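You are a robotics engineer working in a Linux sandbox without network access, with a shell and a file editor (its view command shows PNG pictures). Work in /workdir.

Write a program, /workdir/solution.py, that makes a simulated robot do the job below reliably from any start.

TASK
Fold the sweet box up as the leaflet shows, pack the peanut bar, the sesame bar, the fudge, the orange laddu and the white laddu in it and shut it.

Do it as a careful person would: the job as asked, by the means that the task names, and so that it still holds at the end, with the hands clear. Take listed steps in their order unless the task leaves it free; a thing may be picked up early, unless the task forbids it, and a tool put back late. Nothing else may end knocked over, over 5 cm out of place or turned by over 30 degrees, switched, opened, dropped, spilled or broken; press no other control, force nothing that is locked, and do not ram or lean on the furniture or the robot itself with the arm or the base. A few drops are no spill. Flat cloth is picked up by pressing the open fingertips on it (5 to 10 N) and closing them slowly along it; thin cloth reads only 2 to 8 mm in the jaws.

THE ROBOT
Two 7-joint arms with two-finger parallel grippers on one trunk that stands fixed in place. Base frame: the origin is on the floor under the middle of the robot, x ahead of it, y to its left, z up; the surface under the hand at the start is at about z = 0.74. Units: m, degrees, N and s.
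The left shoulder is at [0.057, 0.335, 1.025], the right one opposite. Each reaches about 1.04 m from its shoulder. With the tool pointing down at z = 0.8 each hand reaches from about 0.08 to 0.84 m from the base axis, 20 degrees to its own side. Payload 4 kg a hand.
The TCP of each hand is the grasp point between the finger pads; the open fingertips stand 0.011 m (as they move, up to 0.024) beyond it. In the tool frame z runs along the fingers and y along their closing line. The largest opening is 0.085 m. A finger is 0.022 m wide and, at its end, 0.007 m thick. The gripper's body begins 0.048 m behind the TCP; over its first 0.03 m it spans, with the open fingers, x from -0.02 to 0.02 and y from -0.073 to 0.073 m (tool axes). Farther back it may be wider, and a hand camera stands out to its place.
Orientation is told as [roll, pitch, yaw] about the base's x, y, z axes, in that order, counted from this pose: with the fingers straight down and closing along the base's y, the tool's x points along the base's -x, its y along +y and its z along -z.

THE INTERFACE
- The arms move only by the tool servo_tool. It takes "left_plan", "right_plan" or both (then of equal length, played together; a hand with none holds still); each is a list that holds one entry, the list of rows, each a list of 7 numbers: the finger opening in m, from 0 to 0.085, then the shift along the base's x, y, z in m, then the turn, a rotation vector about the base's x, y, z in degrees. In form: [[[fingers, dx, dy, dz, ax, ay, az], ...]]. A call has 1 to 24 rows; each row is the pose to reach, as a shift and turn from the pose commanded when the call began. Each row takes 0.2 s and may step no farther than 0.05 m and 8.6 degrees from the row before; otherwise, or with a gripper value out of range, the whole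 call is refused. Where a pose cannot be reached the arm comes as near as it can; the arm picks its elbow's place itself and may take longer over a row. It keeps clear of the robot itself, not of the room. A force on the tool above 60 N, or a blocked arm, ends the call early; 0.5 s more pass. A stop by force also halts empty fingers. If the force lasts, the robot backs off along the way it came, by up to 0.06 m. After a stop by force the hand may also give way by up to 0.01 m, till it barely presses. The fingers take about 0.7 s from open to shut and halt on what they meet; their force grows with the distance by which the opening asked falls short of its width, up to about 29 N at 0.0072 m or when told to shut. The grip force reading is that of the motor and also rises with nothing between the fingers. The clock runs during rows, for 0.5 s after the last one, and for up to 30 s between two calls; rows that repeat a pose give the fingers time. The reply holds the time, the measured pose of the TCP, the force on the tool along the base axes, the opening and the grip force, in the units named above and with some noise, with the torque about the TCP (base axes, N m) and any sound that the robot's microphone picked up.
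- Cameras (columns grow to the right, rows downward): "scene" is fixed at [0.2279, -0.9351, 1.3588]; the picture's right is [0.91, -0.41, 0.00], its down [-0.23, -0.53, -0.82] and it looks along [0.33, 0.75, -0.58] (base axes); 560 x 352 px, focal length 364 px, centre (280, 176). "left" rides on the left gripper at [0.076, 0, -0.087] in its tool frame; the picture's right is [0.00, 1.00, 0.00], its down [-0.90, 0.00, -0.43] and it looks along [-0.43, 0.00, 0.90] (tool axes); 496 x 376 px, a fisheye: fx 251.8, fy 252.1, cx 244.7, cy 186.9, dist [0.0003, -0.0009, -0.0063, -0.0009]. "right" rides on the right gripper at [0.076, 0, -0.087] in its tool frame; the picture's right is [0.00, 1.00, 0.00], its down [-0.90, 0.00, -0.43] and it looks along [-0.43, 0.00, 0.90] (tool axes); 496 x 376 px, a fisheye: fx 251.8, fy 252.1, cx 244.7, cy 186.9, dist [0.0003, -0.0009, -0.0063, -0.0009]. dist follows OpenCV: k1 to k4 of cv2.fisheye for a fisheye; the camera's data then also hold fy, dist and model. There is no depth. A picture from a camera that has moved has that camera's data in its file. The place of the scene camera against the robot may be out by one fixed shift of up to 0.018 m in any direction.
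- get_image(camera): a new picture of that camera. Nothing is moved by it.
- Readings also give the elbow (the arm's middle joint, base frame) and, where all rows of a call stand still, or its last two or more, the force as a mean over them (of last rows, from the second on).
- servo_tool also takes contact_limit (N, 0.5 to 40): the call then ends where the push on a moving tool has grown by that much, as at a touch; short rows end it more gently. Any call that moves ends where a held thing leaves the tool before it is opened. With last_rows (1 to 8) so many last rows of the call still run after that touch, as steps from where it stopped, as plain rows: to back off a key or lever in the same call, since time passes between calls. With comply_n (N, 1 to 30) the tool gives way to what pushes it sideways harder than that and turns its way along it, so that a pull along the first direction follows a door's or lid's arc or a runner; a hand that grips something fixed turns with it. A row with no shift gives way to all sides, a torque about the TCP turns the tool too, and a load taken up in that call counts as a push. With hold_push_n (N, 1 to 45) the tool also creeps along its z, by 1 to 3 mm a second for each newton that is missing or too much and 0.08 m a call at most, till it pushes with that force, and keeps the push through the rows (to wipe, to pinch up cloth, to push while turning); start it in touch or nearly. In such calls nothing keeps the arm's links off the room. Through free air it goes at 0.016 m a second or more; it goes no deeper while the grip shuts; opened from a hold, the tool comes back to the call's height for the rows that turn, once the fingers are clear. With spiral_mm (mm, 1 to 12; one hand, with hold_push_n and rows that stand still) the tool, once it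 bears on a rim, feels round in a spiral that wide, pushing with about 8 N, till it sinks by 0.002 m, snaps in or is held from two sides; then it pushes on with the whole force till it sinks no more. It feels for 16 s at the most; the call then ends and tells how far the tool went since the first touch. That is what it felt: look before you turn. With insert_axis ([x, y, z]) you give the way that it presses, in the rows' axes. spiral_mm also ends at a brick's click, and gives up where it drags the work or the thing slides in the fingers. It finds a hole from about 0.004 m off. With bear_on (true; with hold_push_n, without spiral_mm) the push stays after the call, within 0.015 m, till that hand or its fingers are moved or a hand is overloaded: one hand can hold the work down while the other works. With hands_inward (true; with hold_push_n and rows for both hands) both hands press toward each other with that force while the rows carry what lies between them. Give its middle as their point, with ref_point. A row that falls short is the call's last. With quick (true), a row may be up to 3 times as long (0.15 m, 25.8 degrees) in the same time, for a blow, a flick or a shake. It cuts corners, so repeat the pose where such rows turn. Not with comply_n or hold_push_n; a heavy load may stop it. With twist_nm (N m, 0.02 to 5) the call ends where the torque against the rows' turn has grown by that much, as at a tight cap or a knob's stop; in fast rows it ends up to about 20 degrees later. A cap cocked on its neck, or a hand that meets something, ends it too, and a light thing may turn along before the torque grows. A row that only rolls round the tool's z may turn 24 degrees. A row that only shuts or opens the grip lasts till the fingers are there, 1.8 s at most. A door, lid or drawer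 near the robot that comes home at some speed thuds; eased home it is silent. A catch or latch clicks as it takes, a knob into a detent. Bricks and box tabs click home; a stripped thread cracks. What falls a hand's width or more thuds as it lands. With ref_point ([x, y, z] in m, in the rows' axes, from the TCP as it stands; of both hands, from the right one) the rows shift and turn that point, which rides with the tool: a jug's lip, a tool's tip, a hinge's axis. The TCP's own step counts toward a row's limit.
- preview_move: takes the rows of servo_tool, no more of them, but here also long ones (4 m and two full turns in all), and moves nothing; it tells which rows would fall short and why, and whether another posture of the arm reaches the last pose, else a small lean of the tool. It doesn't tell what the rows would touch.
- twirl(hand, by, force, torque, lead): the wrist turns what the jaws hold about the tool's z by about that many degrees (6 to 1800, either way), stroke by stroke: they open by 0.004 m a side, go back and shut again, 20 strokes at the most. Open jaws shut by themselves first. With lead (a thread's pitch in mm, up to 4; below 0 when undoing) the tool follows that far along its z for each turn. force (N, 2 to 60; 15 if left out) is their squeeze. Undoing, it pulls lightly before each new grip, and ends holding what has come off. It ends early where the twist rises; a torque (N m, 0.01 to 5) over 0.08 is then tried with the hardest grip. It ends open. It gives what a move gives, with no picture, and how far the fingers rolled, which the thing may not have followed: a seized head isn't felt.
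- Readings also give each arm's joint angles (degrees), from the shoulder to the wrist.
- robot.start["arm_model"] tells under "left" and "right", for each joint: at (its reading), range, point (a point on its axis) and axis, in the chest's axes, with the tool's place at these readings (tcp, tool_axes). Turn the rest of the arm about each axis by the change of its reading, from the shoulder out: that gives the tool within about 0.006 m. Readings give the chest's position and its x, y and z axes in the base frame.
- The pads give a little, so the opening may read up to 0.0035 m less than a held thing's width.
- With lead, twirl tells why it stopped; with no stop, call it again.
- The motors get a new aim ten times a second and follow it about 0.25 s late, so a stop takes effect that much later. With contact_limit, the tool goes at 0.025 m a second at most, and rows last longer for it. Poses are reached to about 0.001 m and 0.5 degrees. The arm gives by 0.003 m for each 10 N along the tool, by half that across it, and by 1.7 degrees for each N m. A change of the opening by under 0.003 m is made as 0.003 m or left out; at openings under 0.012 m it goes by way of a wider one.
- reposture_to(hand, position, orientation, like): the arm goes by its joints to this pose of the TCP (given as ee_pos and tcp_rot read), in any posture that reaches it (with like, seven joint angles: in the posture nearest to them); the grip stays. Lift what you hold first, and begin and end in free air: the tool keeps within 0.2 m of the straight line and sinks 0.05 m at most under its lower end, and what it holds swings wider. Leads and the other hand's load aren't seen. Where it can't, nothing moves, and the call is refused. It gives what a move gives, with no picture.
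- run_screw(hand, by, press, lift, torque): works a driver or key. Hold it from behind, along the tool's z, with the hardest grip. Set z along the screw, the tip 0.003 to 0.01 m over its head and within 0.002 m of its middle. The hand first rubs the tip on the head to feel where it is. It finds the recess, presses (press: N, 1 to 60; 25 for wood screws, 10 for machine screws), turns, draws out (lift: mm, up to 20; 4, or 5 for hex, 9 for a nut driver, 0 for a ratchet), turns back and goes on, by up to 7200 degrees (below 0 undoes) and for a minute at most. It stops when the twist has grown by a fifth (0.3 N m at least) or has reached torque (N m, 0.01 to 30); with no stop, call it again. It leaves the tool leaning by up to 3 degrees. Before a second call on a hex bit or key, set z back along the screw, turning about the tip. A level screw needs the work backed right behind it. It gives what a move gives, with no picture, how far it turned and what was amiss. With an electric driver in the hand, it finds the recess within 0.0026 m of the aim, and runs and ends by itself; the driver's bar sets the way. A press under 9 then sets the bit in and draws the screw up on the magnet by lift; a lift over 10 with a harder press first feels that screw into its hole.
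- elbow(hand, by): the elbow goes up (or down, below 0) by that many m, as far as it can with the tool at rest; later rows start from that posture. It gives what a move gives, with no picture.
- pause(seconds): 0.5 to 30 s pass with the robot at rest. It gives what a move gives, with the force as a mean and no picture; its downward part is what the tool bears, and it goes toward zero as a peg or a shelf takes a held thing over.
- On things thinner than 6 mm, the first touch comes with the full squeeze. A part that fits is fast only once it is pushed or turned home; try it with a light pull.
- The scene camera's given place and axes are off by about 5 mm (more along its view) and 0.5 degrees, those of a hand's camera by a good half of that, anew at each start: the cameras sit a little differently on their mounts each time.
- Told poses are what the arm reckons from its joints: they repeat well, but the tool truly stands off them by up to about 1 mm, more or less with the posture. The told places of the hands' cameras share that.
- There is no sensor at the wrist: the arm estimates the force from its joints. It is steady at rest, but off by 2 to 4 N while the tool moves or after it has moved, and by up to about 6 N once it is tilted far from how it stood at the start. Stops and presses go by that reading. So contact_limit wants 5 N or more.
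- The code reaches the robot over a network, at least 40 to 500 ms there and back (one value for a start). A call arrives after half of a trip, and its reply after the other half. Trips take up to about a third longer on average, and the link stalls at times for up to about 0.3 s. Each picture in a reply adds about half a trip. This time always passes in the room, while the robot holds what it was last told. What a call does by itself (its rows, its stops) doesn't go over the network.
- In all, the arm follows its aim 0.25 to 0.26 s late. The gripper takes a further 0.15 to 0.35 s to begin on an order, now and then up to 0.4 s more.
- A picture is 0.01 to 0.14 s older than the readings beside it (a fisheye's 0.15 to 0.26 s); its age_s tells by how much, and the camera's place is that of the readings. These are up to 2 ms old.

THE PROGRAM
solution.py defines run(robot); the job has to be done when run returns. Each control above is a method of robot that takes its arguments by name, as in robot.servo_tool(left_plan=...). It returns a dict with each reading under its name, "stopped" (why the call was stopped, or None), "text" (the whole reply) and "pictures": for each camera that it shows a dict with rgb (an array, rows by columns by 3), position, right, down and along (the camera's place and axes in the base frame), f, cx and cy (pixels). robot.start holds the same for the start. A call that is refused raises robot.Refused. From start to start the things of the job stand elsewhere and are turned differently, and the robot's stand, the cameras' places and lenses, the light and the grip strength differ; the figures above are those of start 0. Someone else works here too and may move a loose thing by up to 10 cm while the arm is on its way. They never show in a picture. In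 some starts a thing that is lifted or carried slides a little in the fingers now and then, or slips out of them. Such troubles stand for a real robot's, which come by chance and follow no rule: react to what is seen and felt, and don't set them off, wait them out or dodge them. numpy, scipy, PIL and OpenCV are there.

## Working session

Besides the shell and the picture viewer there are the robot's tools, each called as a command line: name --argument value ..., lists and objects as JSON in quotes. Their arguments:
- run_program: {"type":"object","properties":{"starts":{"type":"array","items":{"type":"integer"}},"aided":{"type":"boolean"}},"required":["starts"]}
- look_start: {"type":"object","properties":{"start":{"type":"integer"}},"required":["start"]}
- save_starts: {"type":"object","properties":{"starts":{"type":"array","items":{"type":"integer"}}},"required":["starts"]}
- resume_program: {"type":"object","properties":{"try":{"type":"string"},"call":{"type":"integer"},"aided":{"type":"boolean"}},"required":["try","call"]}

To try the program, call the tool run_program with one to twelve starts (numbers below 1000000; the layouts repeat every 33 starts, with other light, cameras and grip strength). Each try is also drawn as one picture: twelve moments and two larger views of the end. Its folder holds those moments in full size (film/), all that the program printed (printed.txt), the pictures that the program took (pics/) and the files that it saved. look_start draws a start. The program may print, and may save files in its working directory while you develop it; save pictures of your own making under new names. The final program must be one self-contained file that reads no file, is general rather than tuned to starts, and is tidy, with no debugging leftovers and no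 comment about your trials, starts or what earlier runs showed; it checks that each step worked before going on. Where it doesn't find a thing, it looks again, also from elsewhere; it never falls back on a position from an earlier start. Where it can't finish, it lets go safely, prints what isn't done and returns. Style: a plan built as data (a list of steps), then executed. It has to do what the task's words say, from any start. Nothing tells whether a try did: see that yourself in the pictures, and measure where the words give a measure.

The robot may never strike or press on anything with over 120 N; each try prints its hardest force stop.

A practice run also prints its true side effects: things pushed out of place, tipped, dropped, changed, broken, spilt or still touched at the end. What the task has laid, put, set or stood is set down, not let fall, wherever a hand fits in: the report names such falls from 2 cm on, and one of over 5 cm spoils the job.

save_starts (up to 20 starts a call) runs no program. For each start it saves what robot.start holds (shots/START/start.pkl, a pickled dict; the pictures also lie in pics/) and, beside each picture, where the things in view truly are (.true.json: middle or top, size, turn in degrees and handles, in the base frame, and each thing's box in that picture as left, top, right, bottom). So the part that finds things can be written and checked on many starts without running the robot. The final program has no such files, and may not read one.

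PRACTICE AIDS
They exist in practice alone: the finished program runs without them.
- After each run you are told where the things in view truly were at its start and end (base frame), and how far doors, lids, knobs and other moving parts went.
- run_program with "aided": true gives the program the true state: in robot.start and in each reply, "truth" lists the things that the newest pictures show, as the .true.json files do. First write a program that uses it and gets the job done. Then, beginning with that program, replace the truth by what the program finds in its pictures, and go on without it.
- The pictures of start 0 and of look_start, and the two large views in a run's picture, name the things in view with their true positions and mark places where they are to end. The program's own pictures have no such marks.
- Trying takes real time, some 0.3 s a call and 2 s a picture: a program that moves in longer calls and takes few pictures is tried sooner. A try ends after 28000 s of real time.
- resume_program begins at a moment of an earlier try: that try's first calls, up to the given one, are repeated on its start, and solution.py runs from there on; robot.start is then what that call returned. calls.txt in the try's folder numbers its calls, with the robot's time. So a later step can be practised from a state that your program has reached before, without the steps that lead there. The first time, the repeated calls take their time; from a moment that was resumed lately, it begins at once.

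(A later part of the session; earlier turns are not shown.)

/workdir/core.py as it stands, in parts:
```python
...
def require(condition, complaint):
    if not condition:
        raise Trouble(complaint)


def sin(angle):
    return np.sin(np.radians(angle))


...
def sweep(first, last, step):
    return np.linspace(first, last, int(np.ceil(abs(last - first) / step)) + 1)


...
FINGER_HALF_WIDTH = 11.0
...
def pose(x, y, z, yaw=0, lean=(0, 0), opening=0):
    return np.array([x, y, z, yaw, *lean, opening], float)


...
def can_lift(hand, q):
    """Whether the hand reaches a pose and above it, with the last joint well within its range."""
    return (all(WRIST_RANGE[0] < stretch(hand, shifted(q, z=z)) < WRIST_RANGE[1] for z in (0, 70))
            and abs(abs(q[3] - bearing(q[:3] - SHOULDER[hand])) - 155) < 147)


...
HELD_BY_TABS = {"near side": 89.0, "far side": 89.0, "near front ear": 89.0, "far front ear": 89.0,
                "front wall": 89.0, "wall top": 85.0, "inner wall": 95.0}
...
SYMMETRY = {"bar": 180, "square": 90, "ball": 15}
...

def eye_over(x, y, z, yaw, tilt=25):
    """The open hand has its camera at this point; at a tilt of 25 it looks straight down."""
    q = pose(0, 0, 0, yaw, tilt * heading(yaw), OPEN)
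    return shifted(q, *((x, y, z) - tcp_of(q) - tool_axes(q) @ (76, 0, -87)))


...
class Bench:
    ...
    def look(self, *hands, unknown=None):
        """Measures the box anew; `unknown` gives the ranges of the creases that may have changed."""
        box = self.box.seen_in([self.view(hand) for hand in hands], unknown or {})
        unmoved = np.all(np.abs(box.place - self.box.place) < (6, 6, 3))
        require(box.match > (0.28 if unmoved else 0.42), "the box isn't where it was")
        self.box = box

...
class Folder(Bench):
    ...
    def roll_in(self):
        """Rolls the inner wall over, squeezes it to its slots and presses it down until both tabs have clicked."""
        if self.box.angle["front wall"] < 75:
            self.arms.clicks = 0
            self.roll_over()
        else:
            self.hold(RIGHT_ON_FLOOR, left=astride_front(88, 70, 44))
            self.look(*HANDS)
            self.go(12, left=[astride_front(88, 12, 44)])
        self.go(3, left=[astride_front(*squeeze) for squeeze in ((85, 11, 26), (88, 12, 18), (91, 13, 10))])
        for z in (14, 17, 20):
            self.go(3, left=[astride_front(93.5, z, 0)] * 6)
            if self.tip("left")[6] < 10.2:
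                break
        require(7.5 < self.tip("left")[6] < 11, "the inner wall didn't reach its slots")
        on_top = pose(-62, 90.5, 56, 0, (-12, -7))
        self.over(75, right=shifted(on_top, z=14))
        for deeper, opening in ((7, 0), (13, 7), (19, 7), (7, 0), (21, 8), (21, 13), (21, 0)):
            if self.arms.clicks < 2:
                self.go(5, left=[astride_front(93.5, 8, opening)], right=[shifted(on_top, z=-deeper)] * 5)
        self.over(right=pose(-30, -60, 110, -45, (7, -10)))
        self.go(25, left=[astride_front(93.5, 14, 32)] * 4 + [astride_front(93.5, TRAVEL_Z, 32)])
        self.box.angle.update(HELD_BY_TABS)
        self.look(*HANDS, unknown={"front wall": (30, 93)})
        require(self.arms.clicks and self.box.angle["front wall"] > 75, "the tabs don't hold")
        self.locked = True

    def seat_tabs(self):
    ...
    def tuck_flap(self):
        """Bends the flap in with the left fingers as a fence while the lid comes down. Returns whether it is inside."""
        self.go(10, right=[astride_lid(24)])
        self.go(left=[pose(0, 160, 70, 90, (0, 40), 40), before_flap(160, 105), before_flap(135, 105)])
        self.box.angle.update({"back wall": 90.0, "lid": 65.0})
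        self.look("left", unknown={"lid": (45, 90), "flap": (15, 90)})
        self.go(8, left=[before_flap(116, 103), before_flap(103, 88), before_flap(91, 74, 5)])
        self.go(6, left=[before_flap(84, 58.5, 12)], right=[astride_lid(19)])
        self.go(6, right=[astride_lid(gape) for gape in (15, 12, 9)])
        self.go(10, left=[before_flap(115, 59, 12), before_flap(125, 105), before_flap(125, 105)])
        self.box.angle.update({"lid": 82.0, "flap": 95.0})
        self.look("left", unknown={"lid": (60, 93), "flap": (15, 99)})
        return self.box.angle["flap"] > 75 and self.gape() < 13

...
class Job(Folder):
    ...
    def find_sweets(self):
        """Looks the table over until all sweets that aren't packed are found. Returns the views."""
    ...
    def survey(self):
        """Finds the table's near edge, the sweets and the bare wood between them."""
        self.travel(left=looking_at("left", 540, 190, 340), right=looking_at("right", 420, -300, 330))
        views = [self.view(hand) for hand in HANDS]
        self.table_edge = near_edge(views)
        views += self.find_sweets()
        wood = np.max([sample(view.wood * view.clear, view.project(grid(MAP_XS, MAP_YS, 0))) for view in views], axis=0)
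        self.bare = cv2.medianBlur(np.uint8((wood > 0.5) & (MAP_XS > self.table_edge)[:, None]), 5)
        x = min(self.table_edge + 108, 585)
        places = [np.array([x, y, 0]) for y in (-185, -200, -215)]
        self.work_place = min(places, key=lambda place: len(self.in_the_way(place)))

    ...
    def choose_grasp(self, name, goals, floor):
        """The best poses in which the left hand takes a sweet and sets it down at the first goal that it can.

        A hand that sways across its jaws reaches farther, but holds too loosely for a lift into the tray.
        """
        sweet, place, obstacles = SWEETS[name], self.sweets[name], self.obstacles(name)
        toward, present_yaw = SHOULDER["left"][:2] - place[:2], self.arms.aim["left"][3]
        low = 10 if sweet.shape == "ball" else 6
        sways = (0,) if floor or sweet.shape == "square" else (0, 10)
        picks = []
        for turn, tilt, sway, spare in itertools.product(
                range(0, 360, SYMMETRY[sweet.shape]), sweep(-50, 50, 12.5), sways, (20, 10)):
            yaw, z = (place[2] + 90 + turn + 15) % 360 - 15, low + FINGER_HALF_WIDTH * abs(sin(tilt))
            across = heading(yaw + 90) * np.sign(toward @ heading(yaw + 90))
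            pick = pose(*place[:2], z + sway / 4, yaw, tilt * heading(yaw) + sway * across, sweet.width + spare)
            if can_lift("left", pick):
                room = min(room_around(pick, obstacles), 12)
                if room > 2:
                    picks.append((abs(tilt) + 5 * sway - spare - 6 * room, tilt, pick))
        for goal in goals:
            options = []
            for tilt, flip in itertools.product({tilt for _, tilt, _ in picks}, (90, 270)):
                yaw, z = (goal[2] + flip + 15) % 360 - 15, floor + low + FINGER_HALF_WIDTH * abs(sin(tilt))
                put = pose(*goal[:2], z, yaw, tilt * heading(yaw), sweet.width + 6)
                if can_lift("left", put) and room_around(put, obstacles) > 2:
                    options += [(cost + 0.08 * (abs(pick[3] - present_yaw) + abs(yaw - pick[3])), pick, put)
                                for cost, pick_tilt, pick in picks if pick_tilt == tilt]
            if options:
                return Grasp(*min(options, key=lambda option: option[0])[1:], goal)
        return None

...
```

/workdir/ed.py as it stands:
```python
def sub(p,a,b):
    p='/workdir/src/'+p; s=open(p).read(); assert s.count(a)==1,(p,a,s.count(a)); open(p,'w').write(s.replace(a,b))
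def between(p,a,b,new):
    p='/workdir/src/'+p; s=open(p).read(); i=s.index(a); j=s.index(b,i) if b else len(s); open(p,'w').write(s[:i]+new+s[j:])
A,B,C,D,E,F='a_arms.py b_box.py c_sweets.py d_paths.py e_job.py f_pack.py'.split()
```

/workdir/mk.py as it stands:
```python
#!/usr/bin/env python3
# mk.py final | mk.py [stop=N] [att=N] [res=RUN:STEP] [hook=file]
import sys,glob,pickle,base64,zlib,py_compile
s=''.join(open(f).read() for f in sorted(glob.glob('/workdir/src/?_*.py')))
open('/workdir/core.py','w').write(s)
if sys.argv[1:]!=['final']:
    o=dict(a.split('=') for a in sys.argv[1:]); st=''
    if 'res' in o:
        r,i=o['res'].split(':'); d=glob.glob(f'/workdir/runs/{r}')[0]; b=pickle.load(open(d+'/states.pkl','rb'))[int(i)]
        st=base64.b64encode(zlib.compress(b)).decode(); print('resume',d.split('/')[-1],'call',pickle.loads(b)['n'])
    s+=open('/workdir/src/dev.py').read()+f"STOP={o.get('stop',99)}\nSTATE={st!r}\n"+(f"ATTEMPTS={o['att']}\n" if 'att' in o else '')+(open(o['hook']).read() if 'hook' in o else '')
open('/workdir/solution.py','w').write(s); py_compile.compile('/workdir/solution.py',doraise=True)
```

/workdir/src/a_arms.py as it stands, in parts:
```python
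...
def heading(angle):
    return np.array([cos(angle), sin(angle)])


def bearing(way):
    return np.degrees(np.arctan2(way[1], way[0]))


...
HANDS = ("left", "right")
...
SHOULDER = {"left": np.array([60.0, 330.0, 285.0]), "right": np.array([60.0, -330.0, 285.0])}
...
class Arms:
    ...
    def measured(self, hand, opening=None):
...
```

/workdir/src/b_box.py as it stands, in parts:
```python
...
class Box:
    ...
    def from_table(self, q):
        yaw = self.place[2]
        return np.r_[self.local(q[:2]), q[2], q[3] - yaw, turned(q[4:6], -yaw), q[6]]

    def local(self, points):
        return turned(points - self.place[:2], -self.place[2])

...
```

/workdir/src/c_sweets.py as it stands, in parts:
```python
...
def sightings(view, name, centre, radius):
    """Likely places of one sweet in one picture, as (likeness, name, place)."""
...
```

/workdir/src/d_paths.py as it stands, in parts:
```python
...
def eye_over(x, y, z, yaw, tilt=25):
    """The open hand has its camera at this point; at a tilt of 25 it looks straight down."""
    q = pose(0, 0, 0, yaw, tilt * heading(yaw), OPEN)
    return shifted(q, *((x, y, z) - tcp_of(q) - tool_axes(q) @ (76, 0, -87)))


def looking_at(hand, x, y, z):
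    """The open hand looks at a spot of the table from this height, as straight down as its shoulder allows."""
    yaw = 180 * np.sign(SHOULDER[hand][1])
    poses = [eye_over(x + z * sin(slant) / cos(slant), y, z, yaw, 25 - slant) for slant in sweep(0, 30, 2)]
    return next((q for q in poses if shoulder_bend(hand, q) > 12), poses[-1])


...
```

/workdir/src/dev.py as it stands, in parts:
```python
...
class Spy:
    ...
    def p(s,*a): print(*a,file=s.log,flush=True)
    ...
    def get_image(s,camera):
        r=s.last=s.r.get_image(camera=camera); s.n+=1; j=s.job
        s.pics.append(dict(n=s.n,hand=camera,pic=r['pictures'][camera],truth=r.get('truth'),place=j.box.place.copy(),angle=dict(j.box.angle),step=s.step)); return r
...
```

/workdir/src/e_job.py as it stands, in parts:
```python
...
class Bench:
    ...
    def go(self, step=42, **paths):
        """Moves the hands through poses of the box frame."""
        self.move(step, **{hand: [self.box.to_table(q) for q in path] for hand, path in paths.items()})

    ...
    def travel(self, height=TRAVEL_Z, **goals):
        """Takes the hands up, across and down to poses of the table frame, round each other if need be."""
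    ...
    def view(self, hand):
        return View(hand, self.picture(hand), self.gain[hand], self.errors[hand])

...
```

```bash
cd /workdir && sed -n '/^== 25/,/^== 26/p' runs/077_start93/log.txt | cut -c1-150 | head -42; echo; sed -n '/^== 26/,$p' runs/077_start89/log.txt | cut -c1-150 | head -32; for s in 89 91 93; do echo "--- $s"; sed -n '/^== 14/,/^== 16/p' runs/077_start$s/log.txt | cut -c1-130; done; for s in 89 90 91 92 93 94; do sed -n '/^== 20/,/^== 21/p' runs/077_start$s/log.txt | grep '^ V' | tail -1; done; grep -h "close_on" runs/07[0-7]_*/log.txt | awk '{for(i=1;i<=NF;i++) if($i ~ /^g[0-9]/) print $i}' | sort | uniq -c | tr '\n' ' '
```

```text
== 25 pack the white laddu (call 362, t 604)
  363 pack:2 t606 L-35,56,85 R-0,-277,230
 V365 0.81 at [ 519.7 -165.6 0. ] err [-0. 0.3 0.1]
  366 find_again:7 t610 L273,334,89 fr(-1 1 -3)
 S367 white 1.04 e[-1, 2]
  368 carry:4 t613 L305,326,49
  369 settle:7 t614 L306,326,51
 A370 0.88 [0 1]
  371 carry:6 t616 L305,327,15
  372 close_on:5 t618 L306,326,15 w40.3 g1
  373 carry:11 t623 L54,38,49
  374 carry:14 t625 L54,37,19
  375 carry:17 t627 L54,37,90
 A376
XX 376 pack the white laddu: the white laddu hasn't arrived
  378 let_go:9 t630 L20,38,163 R-0,-277,310
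  379 find_box:5 t632 L-67,130,169 R-43,-170,174
 V381 0.88 at [ 519.1 -165.3 0.1] err [-0.9 0.5 0.1]
 V381 0.88 at [ 519.2 -165.3 0.1] err [-0.8 0.5 0.1]
  382 pack:2 t637 L-35,56,85 R-0,-277,230
 V384 0.80 at [ 520. -165.9 -0. ] err [0.3 0. 0. ]
  385 find_again:7 t640 L29,60,90
 S386
  387 find_sweets:5 t643 L-8,356,219
 S388
  389 find_sweets:5 t646 L183,356,219 fl(2 3 1)
 S390 white 0.99 e[-2, 1]
  391 find_again:7 t648 L272,336,89 fl(1 4 2)
 S392 white 1.05 e[-1, 2]
  393 carry:4 t651 L305,331,50
 A394 0.88 [-1  0]
  395 carry:6 t654 L305,331,14
  396 close_on:5 t655 L306,330,15 w40.3 g2
  397 carry:11 t660 L54,37,47 fr(0 3 0)
  398 carry:14 t662 L55,37,19 fl(0 3 2) fr(0 3 0)
  399 carry:17 t664 L54,38,90 fr(0 3 0)
 A400 0.86 [-4.  2.]
== 26 shut the lid (call 400, t 664)

== 26 shut the lid (call 379, t 650)
  380 shut_lid:3 t656 L-1,147,159 R1,-420,201 fr(-3 2 -2)
  381 shut_lid:4 t658 L-1,132,78
 V383 0.90 at [ 566.9 -107. -0.3] err [ 0.4 0.9 -0.2] fw=80/89
  384 shut_lid:6 t660 L0,107,38
  385 swing_lid:4 t662 R-0,-296,88
  386 swing_lid:8 t666 R-0,-31,171 fr(-5 3 0) *l29
  387 swing_lid:9 t670 R-1,-72,70 *bw90 *l44
 V388 0.86 at [ 566.8 -103.9 -0.3] err [0.2 2.1 0. ] fw=80/90 bw=91/90 l=44/44
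  389 swing_lid:12 t672 R0,-63,60 fr(-3 2 0) *l66
  390 tuck_flap:2 t673 R0,-63,60
  391 tuck_flap:3 t675 L-0,134,105
 V392 0.63 at [ 566.2 -104.6 -0.3] err [-0.5 1.1 0. ] fw=80/89 l=66/66
  393 tuck_flap:6 t678 L-0,91,74 fl(-0 2 3) *f100
  394 tuck_flap:7 t680 L0,85,59 R0,-61,57 *l73 *f109
  395 tuck_flap:8 t681 R0,-59,54 w85.0 g2 fr(-2 -3 7) *bw88 *l81 *f113
  396 tuck_flap:9 t685 L-0,125,104 *f93
 V397 0.60 at [ 565.9 -112.6 -0.3] err [-0.4 -6.9 0. ] fw=80/89 l=81/82 f=99/93
 V397 0.60 at [ 565.9 -112.6 -0.3] err [-0.4 -6.9 0. ] fw=80/89 f=69/93
  398 tuck_flap:2 t687 R-0,-62,59 fr(-2 3 -2) *l84 *box0,8,-0
  399 tuck_flap:3 t690 L0,135,104 fr(-3 1 -1)
 V400 0.38 at [ 557.7 -120.3 -0.3] err [ -8.7 -15.7 0. ] fw=80/89 l=76/84 f=63/91
 V400 0.40 at [ 558.8 -120.4 -0.3] err [ -7.6 -15.8 0. ] fw=80/89 l=76/84 f=63/91
XX 400 shut the lid: the box isn't where it was
  402 let_go:9 t694 L0,136,183 R-0,-107,127 fr(-2 3 -1)
  403 find_box:5 t698 L-68,130,298 R-24,-170,305
 V405 0.63 at [ 565.5 -103.9 -0.2] err [-1. 0.6 0.1] bw=96/87 l=90/84 f=87/91 fwi=78/90
 V405 0.55 at [ 566.2 -110.1 -0.3] err [-0.3 -5.6 0. ] fw=79/89 bw=93/87 l=90/84 f=69/91 nwi=96 fwi=87/90
 V405 0.77 at [ 565.3 -108.3 -0.4] err [-1.2 -3.8 -0.1] fw=81/89 l=81/84 f=90/91 nwi=84 fwi=78/90
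 V405 0.96 at [ 565.3 -102.8 -0.3] err [-1.2 1.7 -0. ] fw=86/89 bw=84/87 l=87/84 fwi=81/90
 V405 0.53 at [ 565.6 -103.7 0.1] err [-0.9 0.8 0.4] bw=96/87 l=93/84 f=66/91 nwi=90 fwi=81/90
 V405 0.97 at [ 565.2 -102.8 -0.4] err [-1.3 1.7 -0.1] bw=84/87 l=87/84 f=93/91 nwi=84 fwi=81/90
--- 89
== 14 fold the back wall up (call 191, t 326)
  192 hold:7 t332 L1,45,17 R-119,-372,37 fr(-2 4 -1)
  193 hold:8 t333 L3,40,9 fl(-1 -5 23) fr(-2 4 -1)
  194 hold:16 t334 L3,39,8 fl(-1 -2 22) fr(-3 4 -1)
 V196 0.89 at [ 567.2 -115.6 -0.2] err [-1.1 0.3 -0.2] fw=80/89
  197 raise_back:5 t340 fl(0 -2 22) R-120,-125,190
  198 raise_back:5 t342 fl(-0 -4 21) R-120,-59,186
  199 raise_back:6 t347 fl(-0 -4 21) R-119,-366,85 fr(-2 3 -2)
 V201 0.69 at [ 566.8 -108.8 -0.4] err [-1.4 6.9 -0.2] fw=80/89 bw=29
== 15 rest the lid on the table (call 201, t 347)
  202 hold:4 t350 fl(0 -3 20) R1,-200,90 fr(-2 3 0)
  203 rest_lid:4 t355 fl(0 -3 20) R1,-200,89 fr(-1 4 -1)
 V205 0.82 at [ 567.2 -114.3 -0. ] err [-1. 1.3 0.1] fw=80/89 bw=0/0
== 16 crease the near wing (call 205, t 355)
--- 91
== 14 fold the back wall up (call 159, t 279)
  160 hold:7 t286 L-1,45,16 R-119,-373,36
  161 hold:8 t287 L1,40,8 fl(-3 -4 19)
  162 hold:16 t288 L1,40,8 fl(-2 -1 22)
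 V164 0.88 at [587.2 -94.9 0.1] err [-0.5 -0.5 -0.2]
  165 raise_back:5 t295 fl(-1 -1 22) R-120,-125,189
  166 raise_back:5 t296 fl(-2 -2 21) R-120,-59,186
  167 raise_back:6 t301 fl(-2 -2 20) R-120,-366,84
 V169 0.64 at [586.6 -90.1 0.1] err [-1. 4.3 -0.3] bw=30
== 15 rest the lid on the table (call 169, t 301)
  170 hold:4 t305 fl(-1 -1 21) R-0,-200,88
  171 rest_lid:4 t310 fl(-1 -1 22) R0,-199,89
 V173 0.72 at [587. -94.4 0.5] err [-0.6 -0. 0.2] bw=0/0
== 16 crease the near wing (call 173, t 310)
--- 93
== 14 fold the back wall up (call 156, t 260)
  157 hold:7 t267 L0,46,18 R-119,-372,37 *wt89
  158 hold:8 t268 L2,39,9 fl(1 -5 22)
  159 hold:16 t269 L2,38,9 fl(-1 1 22)
 V161 0.90 at [ 518.6 -165.3 0.1] err [-0.7 -0.4 0. ]
  162 raise_back:5 t275 fl(1 -0 22) R-120,-125,190 fr(3 -1 -3)
  163 raise_back:5 t277 fl(-0 -0 21) R-119,-59,187 fr(2 -2 -3)
  164 raise_back:6 t282 fl(1 -1 20) R-119,-366,86 fr(2 1 -3)
 V166 0.64 at [ 518.3 -159.1 -0. ] err [-1.2 5.8 -0.1] bw=29
== 15 rest the lid on the table (call 166, t 282)
  167 hold:4 t285 fl(0 -0 21) R1,-199,90
  168 rest_lid:4 t290 fl(1 0 22) R1,-200,89
 V170 0.84 at [ 518.9 -163.6 0.4] err [-0.7 1.4 0.3] bw=0/0
== 16 crease the near wing (call 170, t 290)
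 V298 0.76 at [ 568.6 -108.8 -0.6] err [-0. 2.8 -0.3] fw=80/89 bw=25 f=51/43
 V266 0.72 at [ 567. -111.6 -1.2] err [-0.3 1.3 -0. ] bw=26 f=50/43
 V268 0.73 at [585.5 -84.9 -1.1] err [ 0.9 2.5 -0.2] bw=26 f=51/44
 V264 0.77 at [ 521. -160.8 -1. ] err [ 0.7 1.1 -0.5] bw=26 f=51/43
 V265 0.83 at [ 523.1 -156.2 -0.8] err [-0.1 -0.3 -0.2] bw=26
 V264 0.74 at [ 520.5 -157.3 -1. ] err [ 1.2 0.4 -0.6] bw=22 f=56/44
     37 g0     160 g1       1 g19     108 g2       1 g21      12 g3      10 g4       5 g5       2 g6       1 g7 
```

```bash
cd /workdir && cat src/c_sweets.py; grep -h "^XX" runs/07[0-7]_*/log.txt | cut -d' ' -f3- | sort | uniq -c | sort -rn | head -40
```

```text
# -------------------------------------------------------------- the sweets

# A sweet's place is (x, y, yaw); its width lies along the yaw. `slot` is its place in the box.
Sweet = namedtuple("Sweet", "shape width length height colour slot")
SWEETS = {
    "peanut bar": Sweet("bar", 40, 90, 20, (220, 151, 99), (30, -36, 0)),
    "sesame bar": Sweet("bar", 40, 90, 20, (245, 212, 167), (-30, -36, 0)),
    "fudge": Sweet("square", 44, 44, 22, (170, 198, 105), (0, 48, 0)),
    "orange laddu": Sweet("ball", 41, 41, 33, (243, 157, 58), (-54, 43, 90)),
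    "white laddu": Sweet("ball", 41, 41, 33, (242, 218, 200), (54, 43, 90)),
}
SYMMETRY = {"bar": 180, "square": 90, "ball": 15}
LABEL, LETTERING, STRIPE, CUP = (225, 220, 215), (185, 175, 168), (200, 75, 70), (60, 30, 25)
SWEET_LEVEL, BLUR = 20.0, 2.2
LEAST_LIKENESS, TINT_SPREAD = 0.76, 0.06

# The jaws are asked for so much less than a sweet's width, in turn, until they bear on it. Fudge dents easily.
SQUEEZES = {"bar": (1.0, 1.1, 1.2, 1.3, 1.5, 1.9, 2.3, 2.7, 3.1, 3.5, 4.0),
            "square": (1.0, 1.0, 1.1, 1.2, 1.3, 1.5, 1.8, 2.2, 2.6, 3.0, 3.5),
            "ball": (1.4, 1.6, 1.9, 2.3, 2.8, 3.3, 3.8, 4.4, 5.0)}

Grasp = namedtuple("Grasp", "pick put goal")


def rectangle(width, length):
    return np.array([(1, 1), (-1, 1), (-1, -1), (1, -1)]) * (width / 2, length / 2)


def circle(radius):
    return radius * heading(np.arange(0, 360, 15)).T


def placed(outline, place):
    return turned(outline, place[2]) + place[:2]


def footprint(name, place):
    sweet = SWEETS[name]
    outline = circle(sweet.width / 2) if sweet.shape == "ball" else rectangle(sweet.width, sweet.length)
    return placed(outline, place)


def top_points(name, place):
    """Points all over the sweet's top."""
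    rim = footprint(name, place)
    rim = np.concatenate([np.linspace(a, b, int(np.linalg.norm(b - a) / 5) + 1, endpoint=False)
                          for a, b in zip(rim, np.roll(rim, -1, 0))])
    points = np.concatenate([place[:2] + (rim - place[:2]) * share for share in (1, 0.75, 0.5, 0.25)])
    return np.c_[points, np.full(len(points), SWEETS[name].height)]


def layers(sweet):
    """The sweet as a stack of flat shapes: height, outline and colour."""
    colour = np.array(sweet.colour, float)
    if sweet.shape == "ball":
        cup = [(z, circle(15 + z / 3), CUP) for z in sweep(0, 16, 2)]
        return cup + [(18 + 15 * sin(a), circle(19 * cos(a)), colour * (0.75 + 0.25 * sin(a)))
                      for a in sweep(0, 80, 10)]
    parts = [(rectangle(sweet.width, sweet.length), colour)]
    if sweet.shape == "bar":
        parts.append((rectangle(sweet.width, 38), np.array(LABEL)))
    stack = [(z, outline, 0.75 * tint) for z in sweep(0, sweet.height, 2) for outline, tint in parts]
    if sweet.shape == "bar":
        parts += [(rectangle(sweet.width, 4) + (0, y), STRIPE) for y in (-17, 17)]
        parts.append((rectangle(33, 15), LETTERING))
    else:
        parts.append((circle(14), 0.75 * colour + 0.25 * np.array(LABEL)))
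    return stack + [(sweet.height, outline, tint) for outline, tint in parts]


def likeness(top_view, cell, sweet, yaw, eye, ground):
    """How well each spot of a view from above matches the sweet as it looks from `eye`."""
    half = int((np.hypot(sweet.width, sweet.length) / 2 + 16) / cell)
    paint = np.full((2 * half + 1, 2 * half + 1, 4), (*ground, 0), np.uint8)
    for z, outline, colour in layers(sweet):
        seen = eye[:2] + (turned(outline, yaw) - eye[:2]) * (eye[2] - SWEET_LEVEL) / (eye[2] - z)
        corners = np.int32(16 * (seen[:, ::-1] / cell + half))
        cv2.fillConvexPoly(paint, corners, (*map(float, colour), 1), shift=4)
    mask = cv2.dilate(paint[..., 3], disc(round(7 / cell))).astype(np.float32)
    mask /= mask.sum()
    pattern = cv2.GaussianBlur(paint[..., :3].astype(np.float32), (0, 0), BLUR / cell)
    pattern -= np.einsum("ij,ijk->k", mask, pattern)
    power = np.einsum("ij,ijk->", mask, pattern ** 2)
    shared = sum(cv2.filter2D(top_view[..., k], -1, pattern[..., k] * mask) for k in range(3))
    variance = cv2.filter2D((top_view ** 2).sum(2), -1, mask) - (cv2.filter2D(top_view, -1, mask) ** 2).sum(2)
    return shared / np.sqrt(power * np.maximum(variance, 0.35 * power))


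def from_above(view, xs, ys, cell):
    """The view laid out flat, and the colour of the ground; wide stretches of plain card are given that colour."""
    pixels = view.project(grid(xs, ys, SWEET_LEVEL))
    flat, wood, card = sample(view.rgb, pixels), sample(view.wood, pixels) > 0.5, sample(view.card, pixels) > 0.5
    ground = np.median(np.vstack([flat[wood if 2.5 * wood.sum() > card.sum() else card], WOOD]), axis=0).clip(0, 255)
    if card.any():
        hue = cv2.GaussianBlur(flat[..., 1] / (flat[..., 0] + 1), (0, 0), 1 / cell)
        plain = (card & (np.abs(hue - np.median(hue[card])) < 0.04)).astype(np.uint8)
        _, patches = cv2.connectedComponents(cv2.morphologyEx(plain, cv2.MORPH_OPEN, disc(round(3 / cell))))
        wide = (patches > 0) & (np.bincount(patches.ravel())[patches] * cell ** 2 > 2000)
        flat[cv2.dilate(wide.astype(np.uint8), disc(round(2 / cell))) > 0] = ground
    return cv2.GaussianBlur(flat, (0, 0), BLUR / cell), ground


def best_matches(view, sweet, centre, radius, cell, yaws, eye, count=1):
    """The places within `radius` of `centre` that look most like the sweet, with their likeness."""
    steps = np.arange(-radius - 66, radius + 66 + cell, cell)
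    xs, ys = centre[0] + steps, centre[1] + steps
    top_view, ground = from_above(view, xs, ys, cell)
    scores = np.array([likeness(top_view, cell, sweet, yaw, eye, ground) for yaw in yaws])
    inside = np.abs(steps) <= radius
    best, matches = scores.max(0) * np.outer(inside, inside), []
    for _ in range(count):
        row, column = np.unravel_index(np.argmax(best), best.shape)
        yaw = yaws[np.argmax(scores[:, row, column])]
        matches.append((best[row, column], np.array([xs[row], ys[column], yaw])))
        best[np.hypot(xs[:, None] - xs[row], ys - ys[column]) < 30] = 0
    return matches


def tint_error(view, sweet, place):
    """How far the colour seen at both ends of a sweet's top is from its own."""
    ends = [(x, side * (sweet.length / 2 - inward)) for x in (-6, 0, 6) for side in (-1, 1) for inward in (6, 9, 12)]
    points = np.c_[placed(ends, place), np.full(len(ends), SWEET_LEVEL)]
    colour = np.median(sample(view.rgb, view.project(points)[None])[0], axis=0) + 1
    return np.linalg.norm(colour / colour.sum() - np.divide(sweet.colour, sum(sweet.colour)))


def sightings(view, name, centre, radius):
    """Likely places of one sweet in one picture, as (likeness, name, place)."""
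    sweet = SWEETS[name]
    ball = sweet.shape == "ball"
    yaws = [0] if ball else np.arange(0, SYMMETRY[sweet.shape], 12)
    found = []
    for rough, place in best_matches(view, sweet, centre, radius, 3, yaws, np.array([0, 0, 1e4]), 3):
        if rough > 0.35:
            yaws = [0] if ball else place[2] + sweep(-12, 12, 2)
            score, place = best_matches(view, sweet, place, 14, 1, yaws, view.at - (*place[:2], 0))[0]
            found.append((score - 2 * max(tint_error(view, sweet, place) - TINT_SPREAD, 0), name, place))
    return found


def sort_out(found):
    """Shares the places out among the sweets so that their likenesses add up to the most."""

    def apart(a, b):
        return np.linalg.norm((a[2] - b[2])[:2]) > 36

    choices = {name: [] for name in SWEETS}
    for seen in sorted(found, key=lambda seen: -seen[0]):
        if seen[0] > LEAST_LIKENESS and all(apart(seen, better) for better in choices[seen[1]]):
            choices[seen[1]].append(seen)
    sets = (list(filter(None, picks)) for picks in itertools.product(*(own[:3] + [None] for own in choices.values())))
    best = max((picks for picks in sets if all(itertools.starmap(apart, itertools.combinations(picks, 2)))),
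               key=lambda picks: sum(seen[0] for seen in picks))
    return {name: place for _, name, place in best}


      4 pack the white laddu: the white laddu isn't to be seen
      4 lay the blank straight: a move was stopped: out of reach
      4 fold the near side up: the box isn't where it was
      4 
      3 pack the fudge: the fudge isn't to be seen
      3 pack the fudge: the fudge has been moved
      1 shut the lid: the box isn't where it was
      1 roll the inner wall in: the box isn't where it was
      1 roll the inner wall in: a move was stopped: stopped in row 2 (right hand): the force on the tool passed its limit at 60 N (the readings are from after the stop); the commanded pose is now the measured one
      1 pack the white laddu: the white laddu hasn't arrived
      1 pack the peanut bar: the peanut bar has been moved
      1 pack the orange laddu: the orange laddu has been moved
      1 pack the fudge: the fudge hasn't arrived
      1 fold the far side up: the finger doesn't get under the far side
      1 clear the work place: the white laddu has been moved
      1 clear the work place: the fudge has been moved
```

```bash
cd /workdir && ls -la runs/07[4-7]*/out.pkl 2>/dev/null | awk '{print $5,$9}' | head -20; grep -h close_on runs/07[0-7]_*/joints.txt | python3 -c "
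import sys,re,collections,numpy as np
C=collections.Counter()
for l in sys.stdin:
    q=eval(re.findall(r'\[[^\]]*\]',l)[1]); C[round(np.hypot(*q[4:6])/12.5)*12.5]+=1
print(sorted(C.items()))"; grep -E "^(329|33[0-5]) " runs/077_start91/joints.txt
cat > h5.py <<'E'
def HOOK(job, spy):
    def S(tag,cam='left'):
        spy.get_image(cam)
        spy.p(' T',tag,[(np.round(job.box.local(np.array(t['centre'][:2])*1000)).tolist(),t['centre'][2],{k:v for k,v in t.items() if k not in('name','centre','box','size')}) for t in spy.last['truth'] if t['name']=='fudge'])
    job.arms.aim={h:job.arms.measured(h) for h in HANDS}; job.arms.aim['left'][6]=43
    S('wall'); S('scene','scene')
    q=job.box.from_table(job.arms.aim['left'])
    job.go(35,left=[np.r_[0,48,80,q[3:]],np.r_[0,48,80,q[3:]],np.r_[0,48,47,q[3:]]]); S('in')
    job.go(25,left=[np.r_[0,48,47,q[3:6],50]]*3+[np.r_[0,48,100,q[3:6],85]]); S('up')
    last=np.array([637.,-20,0]); yaw=180+bearing(last-SHOULDER['left'])
    job.travel(left=eye_over(*(last[:2]-25*heading(yaw)),200,yaw,10)); S('close')
    spy.p([(round(s,2),p) for s,_,p in sightings(job.view('left'),'fudge',last,130)])
    job.travel(left=looking_at('left',540,20,340)); S('far')
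E
./mk.py stop=23 att=1 res=077_start91:23 hook=h5.py
```

```text
8265250 runs/076_start66/out.pkl
[(0.0, 229), (12.5, 84), (25.0, 13), (37.5, 1), (50.0, 7)]
329 carry l [21, 80, 10, 36, 9, 17, -23] [969, 69, 14, 172, -49, 7]
330 close_on l [22, 79, 10, 38, 9, 15, -24] [969, 69, 15, 172, -50, 7]
331 close_on l [22, 79, 10, 38, 9, 15, -24] [969, 69, 15, 172, -50, 7]
332 carry l [-10, 66, -53, 76, 21, 30, 44] [680, -19, 80, 110, -12, 39]
333 carry l [-18, 78, -65, 85, 25, 30, 65] [584, -48, 48, 89, 1, 50]
334 carry l [-17, 79, -64, 84, 26, 29, 66] [584, -49, 28, 89, 1, 50]
335 carry l [-17, 74, -66, 84, 23, 32, 63] [584, -48, 90, 89, 1, 50]
resume 077_start91 call 320
```

resume_program --try "077_start91" --call 332 --aided true

```text
start 91: the program ran to its end; ended at 602 s after 11 calls; force stops 0; side effects: fudge was let fall 4 cm into its place; picture: runs/078_start91/film.png
truly, at the start (base frame, m): sweet box middle [0.649, -0.227, 0.741], turned -180.0 degrees; peanut bar middle [0.791, 0.273, 0.75], turned 2.0 degrees; sweet box inside top [0.649, -0.228, 0.743], turned -180.0 degrees; sesame bar middle [0.796, 0.085, 0.75], turned 179.0 degrees; fudge middle [0.968, 0.068, 0.751], turned -98.0 degrees; orange laddu middle [0.728, 0.105, 0.756], turned -65.0 degrees; white laddu middle [0.714, 0.24, 0.756], turned 57.0 degrees; sweet box right side middle [0.532, -0.227, 0.741], turned to 0.0 degrees (shut 90.0, open 0.0); sweet box right front ear middle [0.531, -0.105, 0.741], turned to -0.0 degrees (shut 90.0, open 0.0); sweet box front wall middle [0.648, -0.104, 0.741], turned to -0.0 degrees (shut 90.0, open 0.0); sweet box right back ear middle [0.533, -0.349, 0.741], turned to 0.0 degrees (shut 90.0, open 0.0); sweet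 box wall top middle [0.648, -0.075, 0.741], turned to -0.0 degrees (shut 90.0, open 0.0); sweet box inner wall middle [0.648, -0.047, 0.741], turned to 0.0 degrees (shut 90.0, open 0.0); sweet box back wall middle [0.65, -0.349, 0.741], turned to -0.0 degrees (shut 90.0, open 0.0); sweet box left side middle [0.766, -0.226, 0.741], turned to 0.0 degrees (shut 90.0, open 0.0); sweet box left front ear middle [0.765, -0.103, 0.741], turned to -0.0 degrees (shut 90.0, open 0.0)
truly, at the end (base frame, m): sweet box middle [0.583, -0.084, 0.741], turned 180.0 degrees; peanut bar middle [0.613, -0.123, 0.753], turned -1.0 degrees; sweet box inside top [0.583, -0.086, 0.743], turned 180.0 degrees; sesame bar middle [0.553, -0.119, 0.753], turned 179.0 degrees; fudge middle [0.616, -0.021, 0.767], turned -169.0 degrees; orange laddu middle [0.728, 0.105, 0.756], turned -65.0 degrees; white laddu middle [0.714, 0.24, 0.756], turned 57.0 degrees; sweet box lid flap middle [0.581, -0.392, 0.875], turned to 43.6 degrees (shut 90.0, open 0.0); sweet box lid middle [0.581, -0.306, 0.81], turned to 0.7 degrees (shut 90.0, open 0.0); sweet box wall top middle [0.584, 0.009, 0.793], turned to 88.4 degrees (shut 90.0, open 0.0); sweet box right lid wing middle [0.495, -0.299, 0.829], turned to 91.1 degrees (shut 90.0, open 0.0); sweet box left lid wing middle [0.668, -0.3, 0.829], turned to 90.1 degrees (shut 90.0, open 0.0); sweet box front wall middle [0.584, 0.012, 0.767], turned to 89.4 degrees (shut 90.0, open 0.0); sweet box inner wall middle [0.584, 0.005, 0.768], turned to 90.8 degrees (shut 90.0, open 0.0); sweet box right side middle [0.491, -0.084, 0.767], turned to 89.2 degrees (shut 90.0, open 0.0); sweet box left front ear middle [0.646, 0.009, 0.767], turned to 89.6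 degrees (shut 90.0, open 0.0)
truly, parts that move: sweet box right side turns from 90 (shut) to 0 (open) degrees: 0 at the start, 0 to 161.4 on the way, 89.2 at the end; sweet box right front ear turns from 90 (shut) to 0 (open) degrees: -0 at the start, -78.9 to 133.9 on the way, 89.6 at the end; sweet box front wall turns from 90 (shut) to 0 (open) degrees: -0 at the start, -0 to 92 on the way, 89.4 at the end; sweet box right back ear turns from 90 (shut) to 0 (open) degrees: 0 at the start, -78.9 to 172 on the way, 89.4 at the end; sweet box wall top turns from 90 (shut) to 0 (open) degrees: -0 at the start, -0 to 91.1 on the way, 88.4 at the end; sweet box inner wall turns from 90 (shut) to 0 (open) degrees: 0 at the start, 0 to 120.8 on the way, 90.8 at the end; sweet box back wall turns from 90 (shut) to 0 (open) degrees: -0 at the start, -1.2 to 28.3 on the way, 28.3 at the end; sweet box left side turns from 90 (shut) to 0 (open) degrees: 0 at the start, 0 to 159.9 on the way, 89.1 at the end
```

```bash
cd /workdir && cut -c1-260 runs/078_start91/log.txt; cat > mt.py <<'E'
import pickle,cv2,sys,numpy as np
P=pickle.load(open(f'/workdir/runs/{sys.argv[1]}/out.pkl','rb'))['pics']
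if len(sys.argv)>2: P=[p for p in P if str(p['n']) in sys.argv[2].split(',')]
ims=[]
for p in P:
    im=cv2.resize(p['pic']['rgb'][:,:,::-1].copy(),(496,376)); cv2.putText(im,str(p['n']),(5,22),0,.7,(0,0,255),2); ims.append(im)
while len(ims)%3: ims.append(ims[0]*0)
cv2.imwrite('/workdir/tmp/m.png',np.vstack([np.hstack(ims[i:i+3]) for i in range(0,len(ims),3)]))
E
python3 mt.py 078_start91 321,322,324,326,328,331
```

```text
== 23 pack the fudge (call 320, t 590)
 T wall [([95.0, 69.0], 0.81, {'yaw': -160.0, 'tilt': 19, 'foot_top_z': [0.791, 0.828]})]
 T scene [([95.0, 69.0], 0.809, {'yaw': -160.0, 'tilt': 19, 'foot_top_z': [0.791, 0.828]})]
  323 HOOK:7 t592 L3,48,54 w44.4 g2 fl(-0 0 9) *fw89 *wt88 *iw91 *f44 *ns89 *nfe90 *nbe89 *fs89 *ffe90 *box-0,0,0
 T in [([32.0, 63.0], 0.766, {'yaw': -168.0, 'tilt': 61, 'foot_top_z': [0.742, 0.791]})]
  325 HOOK:8 t594 L0,48,100 fl(0 -0 -3)
 T up [([32.0, 64.0], 0.767, {'yaw': -169.0, 'tilt': 57, 'foot_top_z': [0.743, 0.792]})]
  327 HOOK:10 t598 L25,83,90
 T close [([32.0, 64.0], 0.767, {'yaw': -169.0, 'tilt': 57, 'foot_top_z': [0.743, 0.792]})]
[(np.float64(0.55), array([ 612., -124.,   12.])), (np.float64(0.53), array([551., -98.,   0.])), (np.float64(0.44), array([ 551., -138.,    2.]))]
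  330 HOOK:12 t602 L-72,104,219 *nwi91 *fwi90
 T far [([32.0, 64.0], 0.767, {'yaw': -169.0, 'tilt': 57, 'foot_top_z': [0.743, 0.792]})]
```

View /workdir/tmp/m.png

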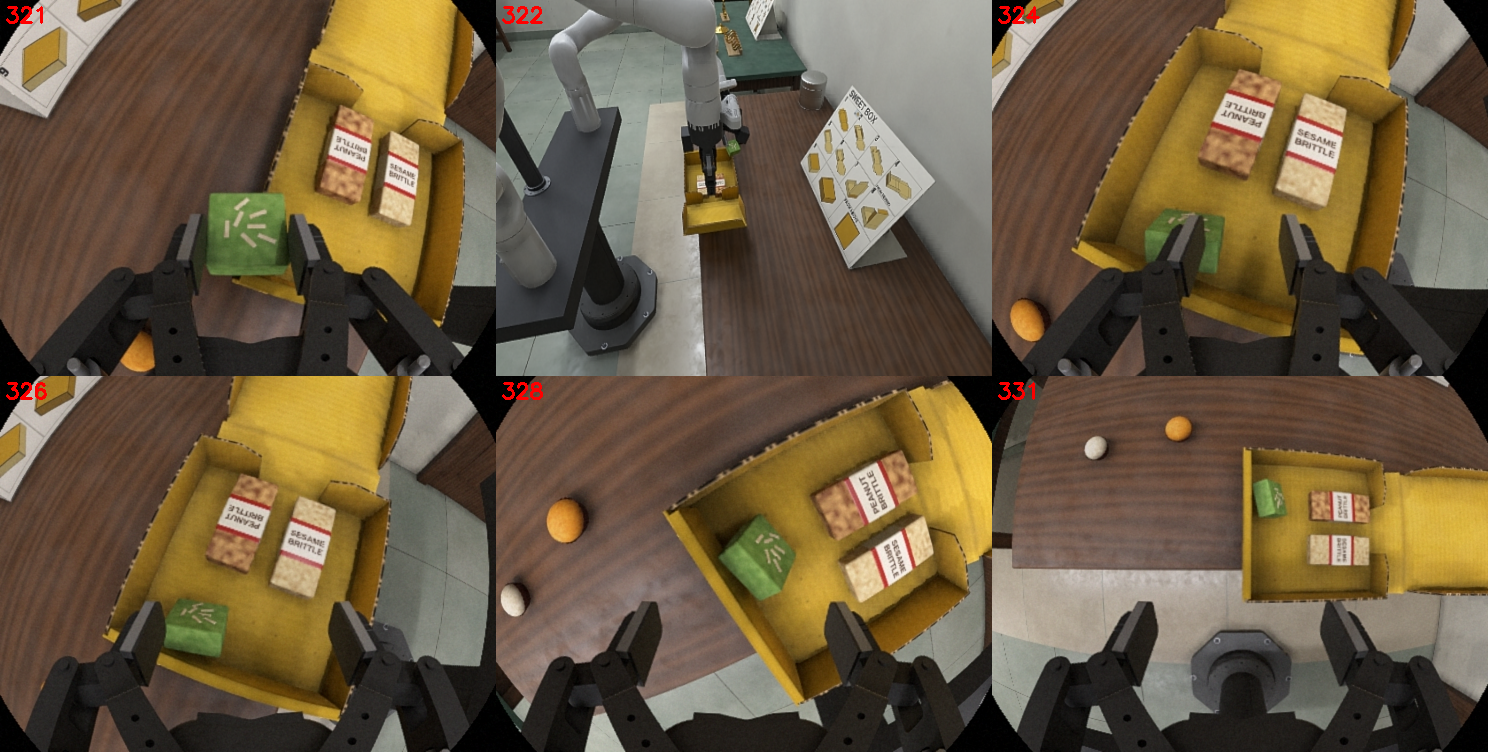

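```bash
cd /workdir; for d in runs/074_* runs/077_*; do echo $(basename $d) $(grep -A2 "tuck_flap:9" $d/log.txt | grep '^ V' | head -2 | cut -d' ' -f3,7- | sed 's/.*err//' | tr '\n' '|') "<" $(sed -n '/^== 10/,/^== 11/p' $d/log.txt | grep '^ V' | tail -1 | grep -o 'fw=[0-9/]*'); done
```

```text
074_start56 [0.1 0.1 0.2] l=81/82 f=99/95| <
074_start57 [ 0.2 -0.2 0. ] l=81/83 f=93/94| <
074_start66 [ 1.1 -0.1 -0. ] l=81/82 f=93/94| <
074_start67 [-0.9 0.1 -0.1] l=81/83 f=96/94| <
074_start69 [ 0. -2. 0.2] l=81/84 f=99/92| <
074_start70 [-0.2 0.6 0.2] l=81/81 f=96/96| <
074_start71 [ 0.1 -0.2 -0.2] l=81/82 f=96/95| <
074_start72 [0.2 0.5 0.1] l=81/82 f=93/95| <
074_start73 [0.4 0.6 0.2] l=81/82 f=99/95| <
074_start74 [ 0.2 -0.6 0.2] l=81/84 f=96/92| <
074_start75 [-0.6 0. 0.2] l=81/83 f=96/93| <
074_start76 [-0.2 0.1 0. ] l=81/83 f=99/94| <
077_start89 [-0.4 -6.9 0. ] fw=80/89 l=81/82 f=99/93| [-0.4 -6.9 0. ] fw=80/89 f=69/93| < fw=78/89
077_start90 [-0.5 -0.4 -0.1] l=81/84 f=99/93| < fw=85/89
077_start91 <
077_start92 [-0.3 -0.7 0.1] l=81/83 f=96/93| <
077_start93 [0.3 0.2 0. ] l=80/81 f=99/95| <
077_start94 [-0.6 0. 0. ] l=81/83 f=96/95| <
```

```bash
cd /workdir && python3 - <<'E'
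from ed import *
sub(E,'''        self.box.angle.update(HELD_BY_TABS)
        self.look(*HANDS, unknown={"front wall": (30, 93)})
        require(self.arms.clicks and self.box.angle["front wall"] > 75, "the tabs don't hold")
        self.locked = True
''','''        self.check_tabs()

    def check_tabs(self):
        """The tabs hold if they were heard and the front wall stays up by itself."""
        self.box.angle.update(HELD_BY_TABS)
        self.look(*HANDS, unknown={"front wall": (30, 93)})
        require(self.arms.clicks and self.box.angle["front wall"] > 72, "the tabs don't hold")
        self.box.angle.update(HELD_BY_TABS)
        self.locked = True
''')
sub(E,'''        self.look(*HANDS, unknown={"front wall": (30, 93)})
        require(self.box.angle["front wall"] > 75, "the tabs don't hold")
''','''        self.check_tabs()
''')
sub(E,'''self.box.angle["flap"] > 75 and''','''self.box.angle["flap"] > 67 and''')
sub(D,'''def eye_over(''','''def around(sweet, place, floor, yaw, tilt, spare):
    """The pads are centred on both sides of a sweet, so that it doesn't swing between them."""
    ahead = FINGER_HALF_WIDTH * sin(tilt)
    z = floor + max(6 + abs(ahead), 10 if sweet.shape == "ball" else 0)
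    return pose(*(place[:2] - ahead * heading(yaw)), z, yaw, tilt * heading(yaw), sweet.width + spare)


def eye_over(''')
sub(F,'''        A hand that sways across its jaws reaches farther, but holds too loosely for a lift into the tray.
''','''        A hand that tilts far or sways across its jaws reaches farther, but holds too loosely for a lift into the tray.
''')
sub(F,'''        low = 10 if sweet.shape == "ball" else 6
''','''        tilts = sweep(-25, 25, 12.5) if floor else sweep(-50, 50, 12.5)
''')
between(F,'''        for turn, tilt, sway, spare in itertools.product(''','''            if can_lift("left", pick):''','''        for turn, tilt, sway, spare in itertools.product(range(0, 360, SYMMETRY[sweet.shape]), tilts, sways, (20, 10)):
            yaw = (place[2] + 90 + turn + 15) % 360 - 15
            pick = around(sweet, place, sway / 4, yaw, tilt, spare)
            pick[4:6] += sway * heading(yaw + 90) * np.sign(toward @ heading(yaw + 90))
''')
between(F,'''                yaw, z = (goal[2] + flip''','''                if can_lift("left", put)''','''                yaw = (goal[2] + flip + 15) % 360 - 15
                put = around(sweet, goal, floor, yaw, tilt, 6)
''')
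sub(F,'''                self.find_sweets()
                continue
            self.sweets[name] = place
            if np.linalg.norm((place - last)[:2]) < 25:
''','''                self.find_sweets()
            else:
                self.sweets[name] = place
            if np.linalg.norm((self.sweets[name] - last)[:2]) < 25:
''')
E
./mk.py && awk 'length>120' core.py; sed -n '/def choose_grasp/,/def close_on/p' core.py; sed -n '/^== 1[6-9]/p;/^!J/p' runs/077_start91/log.txt; grep -E "^(21[4-9]|22[0-5]) " runs/077_start91/joints.txt | cut -c1-100; cat t_gr.py | head -40
```

```text
    def choose_grasp(self, name, goals, floor):
        """The best poses in which the left hand takes a sweet and sets it down at the first goal that it can.

        A hand that tilts far or sways across its jaws reaches farther, but holds too loosely for a lift into the tray.
        """
        sweet, place, obstacles = SWEETS[name], self.sweets[name], self.obstacles(name)
        toward, present_yaw = SHOULDER["left"][:2] - place[:2], self.arms.aim["left"][3]
        tilts = sweep(-25, 25, 12.5) if floor else sweep(-50, 50, 12.5)
        sways = (0,) if floor or sweet.shape == "square" else (0, 10)
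        picks = []
        for turn, tilt, sway, spare in itertools.product(range(0, 360, SYMMETRY[sweet.shape]), tilts, sways, (20, 10)):
            yaw = (place[2] + 90 + turn + 15) % 360 - 15
            pick = around(sweet, place, sway / 4, yaw, tilt, spare)
            pick[4:6] += sway * heading(yaw + 90) * np.sign(toward @ heading(yaw + 90))
            if can_lift("left", pick):
                room = min(room_around(pick, obstacles), 12)
                if room > 2:
                    picks.append((abs(tilt) + 5 * sway - spare - 6 * room, tilt, pick))
        for goal in goals:
            options = []
            for tilt, flip in itertools.product({tilt for _, tilt, _ in picks}, (90, 270)):
                yaw = (goal[2] + flip + 15) % 360 - 15
                put = around(sweet, goal, floor, yaw, tilt, 6)
                if can_lift("left", put) and room_around(put, obstacles) > 2:
                    options += [(cost + 0.08 * (abs(pick[3] - present_yaw) + abs(yaw - pick[3])), pick, put)
                                for cost, pick_tilt, pick in picks if pick_tilt == tilt]
            if options:
                return Grasp(*min(options, key=lambda option: option[0])[1:], goal)
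        return None

    def close_on(self, sweet, pick):
== 16 crease the near wing (call 173, t 310)
== 17 crease the far wing (call 188, t 334)
== 18 crease the flap (call 215, t 375)
!J 216 left 33 56 -28 83 28 6 28
!J 219 left 30 63 -31 82 30 5 30
!J 220 left 30 61 -32 82 30 7 30
!J 222 left 31 63 -31 81 30 6 30
!J 223 left 30 63 -31 82 30 5 30
!J 224 left 34 55 -27 84 28 5 27
== 19 crease the near wing anew (call 241, t 412)
!J 264 right 42 63 12 28 30 117 -28
216 prise l [33, 56, -28, 83, 28, 6, 28] [494, -295, 74, 83, -13, 41] r [-24, 39, -10, 94, -2, 50, 1
219 prise l [30, 63, -31, 82, 30, 5, 30] [493, -291, 15, 84, -10, 40]
220 prise l [30, 61, -32, 82, 30, 7, 30] [493, -290, 35, 84, -10, 40] r [-24, 38, -10, 95, -2, 49, 1
221 prise r [-25, 47, -12, 98, -5, 40, 19] [527, -413, 11, -181, 0, -12]
222 prise l [31, 63, -31, 81, 30, 6, 30] [494, -291, 13, 85, -10, 40] r [1, 44, 8, 102, 6, 34, -3] [
223 prise l [30, 63, -31, 82, 30, 5, 30] [493, -290, 15, 84, -10, 40] r [-18, 38, -6, 97, -1, 45, 13
224 prise l [34, 55, -27, 84, 28, 5, 27] [495, -292, 74, 84, -14, 40] r [-19, 39, -6, 96, 0, 46, 14]
import json,glob,pickle,time
from core import *
def things(s):
    T={}
    for f in glob.glob(f'shots/{s}/pics/*.true.json'):
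        for t in json.load(open(f))['things']: T[t['name']]=t
    return T
for s in range(33):
    T=things(s)
    for n in SWEETS:
        p=np.r_[np.array(T[n]['centre'][:2])*1000,T[n]['yaw']]; a=p[:2]-SHOULDER['left'][:2]; r=np.linalg.norm(a); b=p[:2]-SHOULDER['right'][:2]
        if r>770: print(s,n,p,round(r),'off',round(wrap(p[2]+90-np.degrees(np.arctan2(a[1],a[0])),SYMMETRY[SWEETS[n].shape])),'R',round(np.linalg.norm(b)))
```

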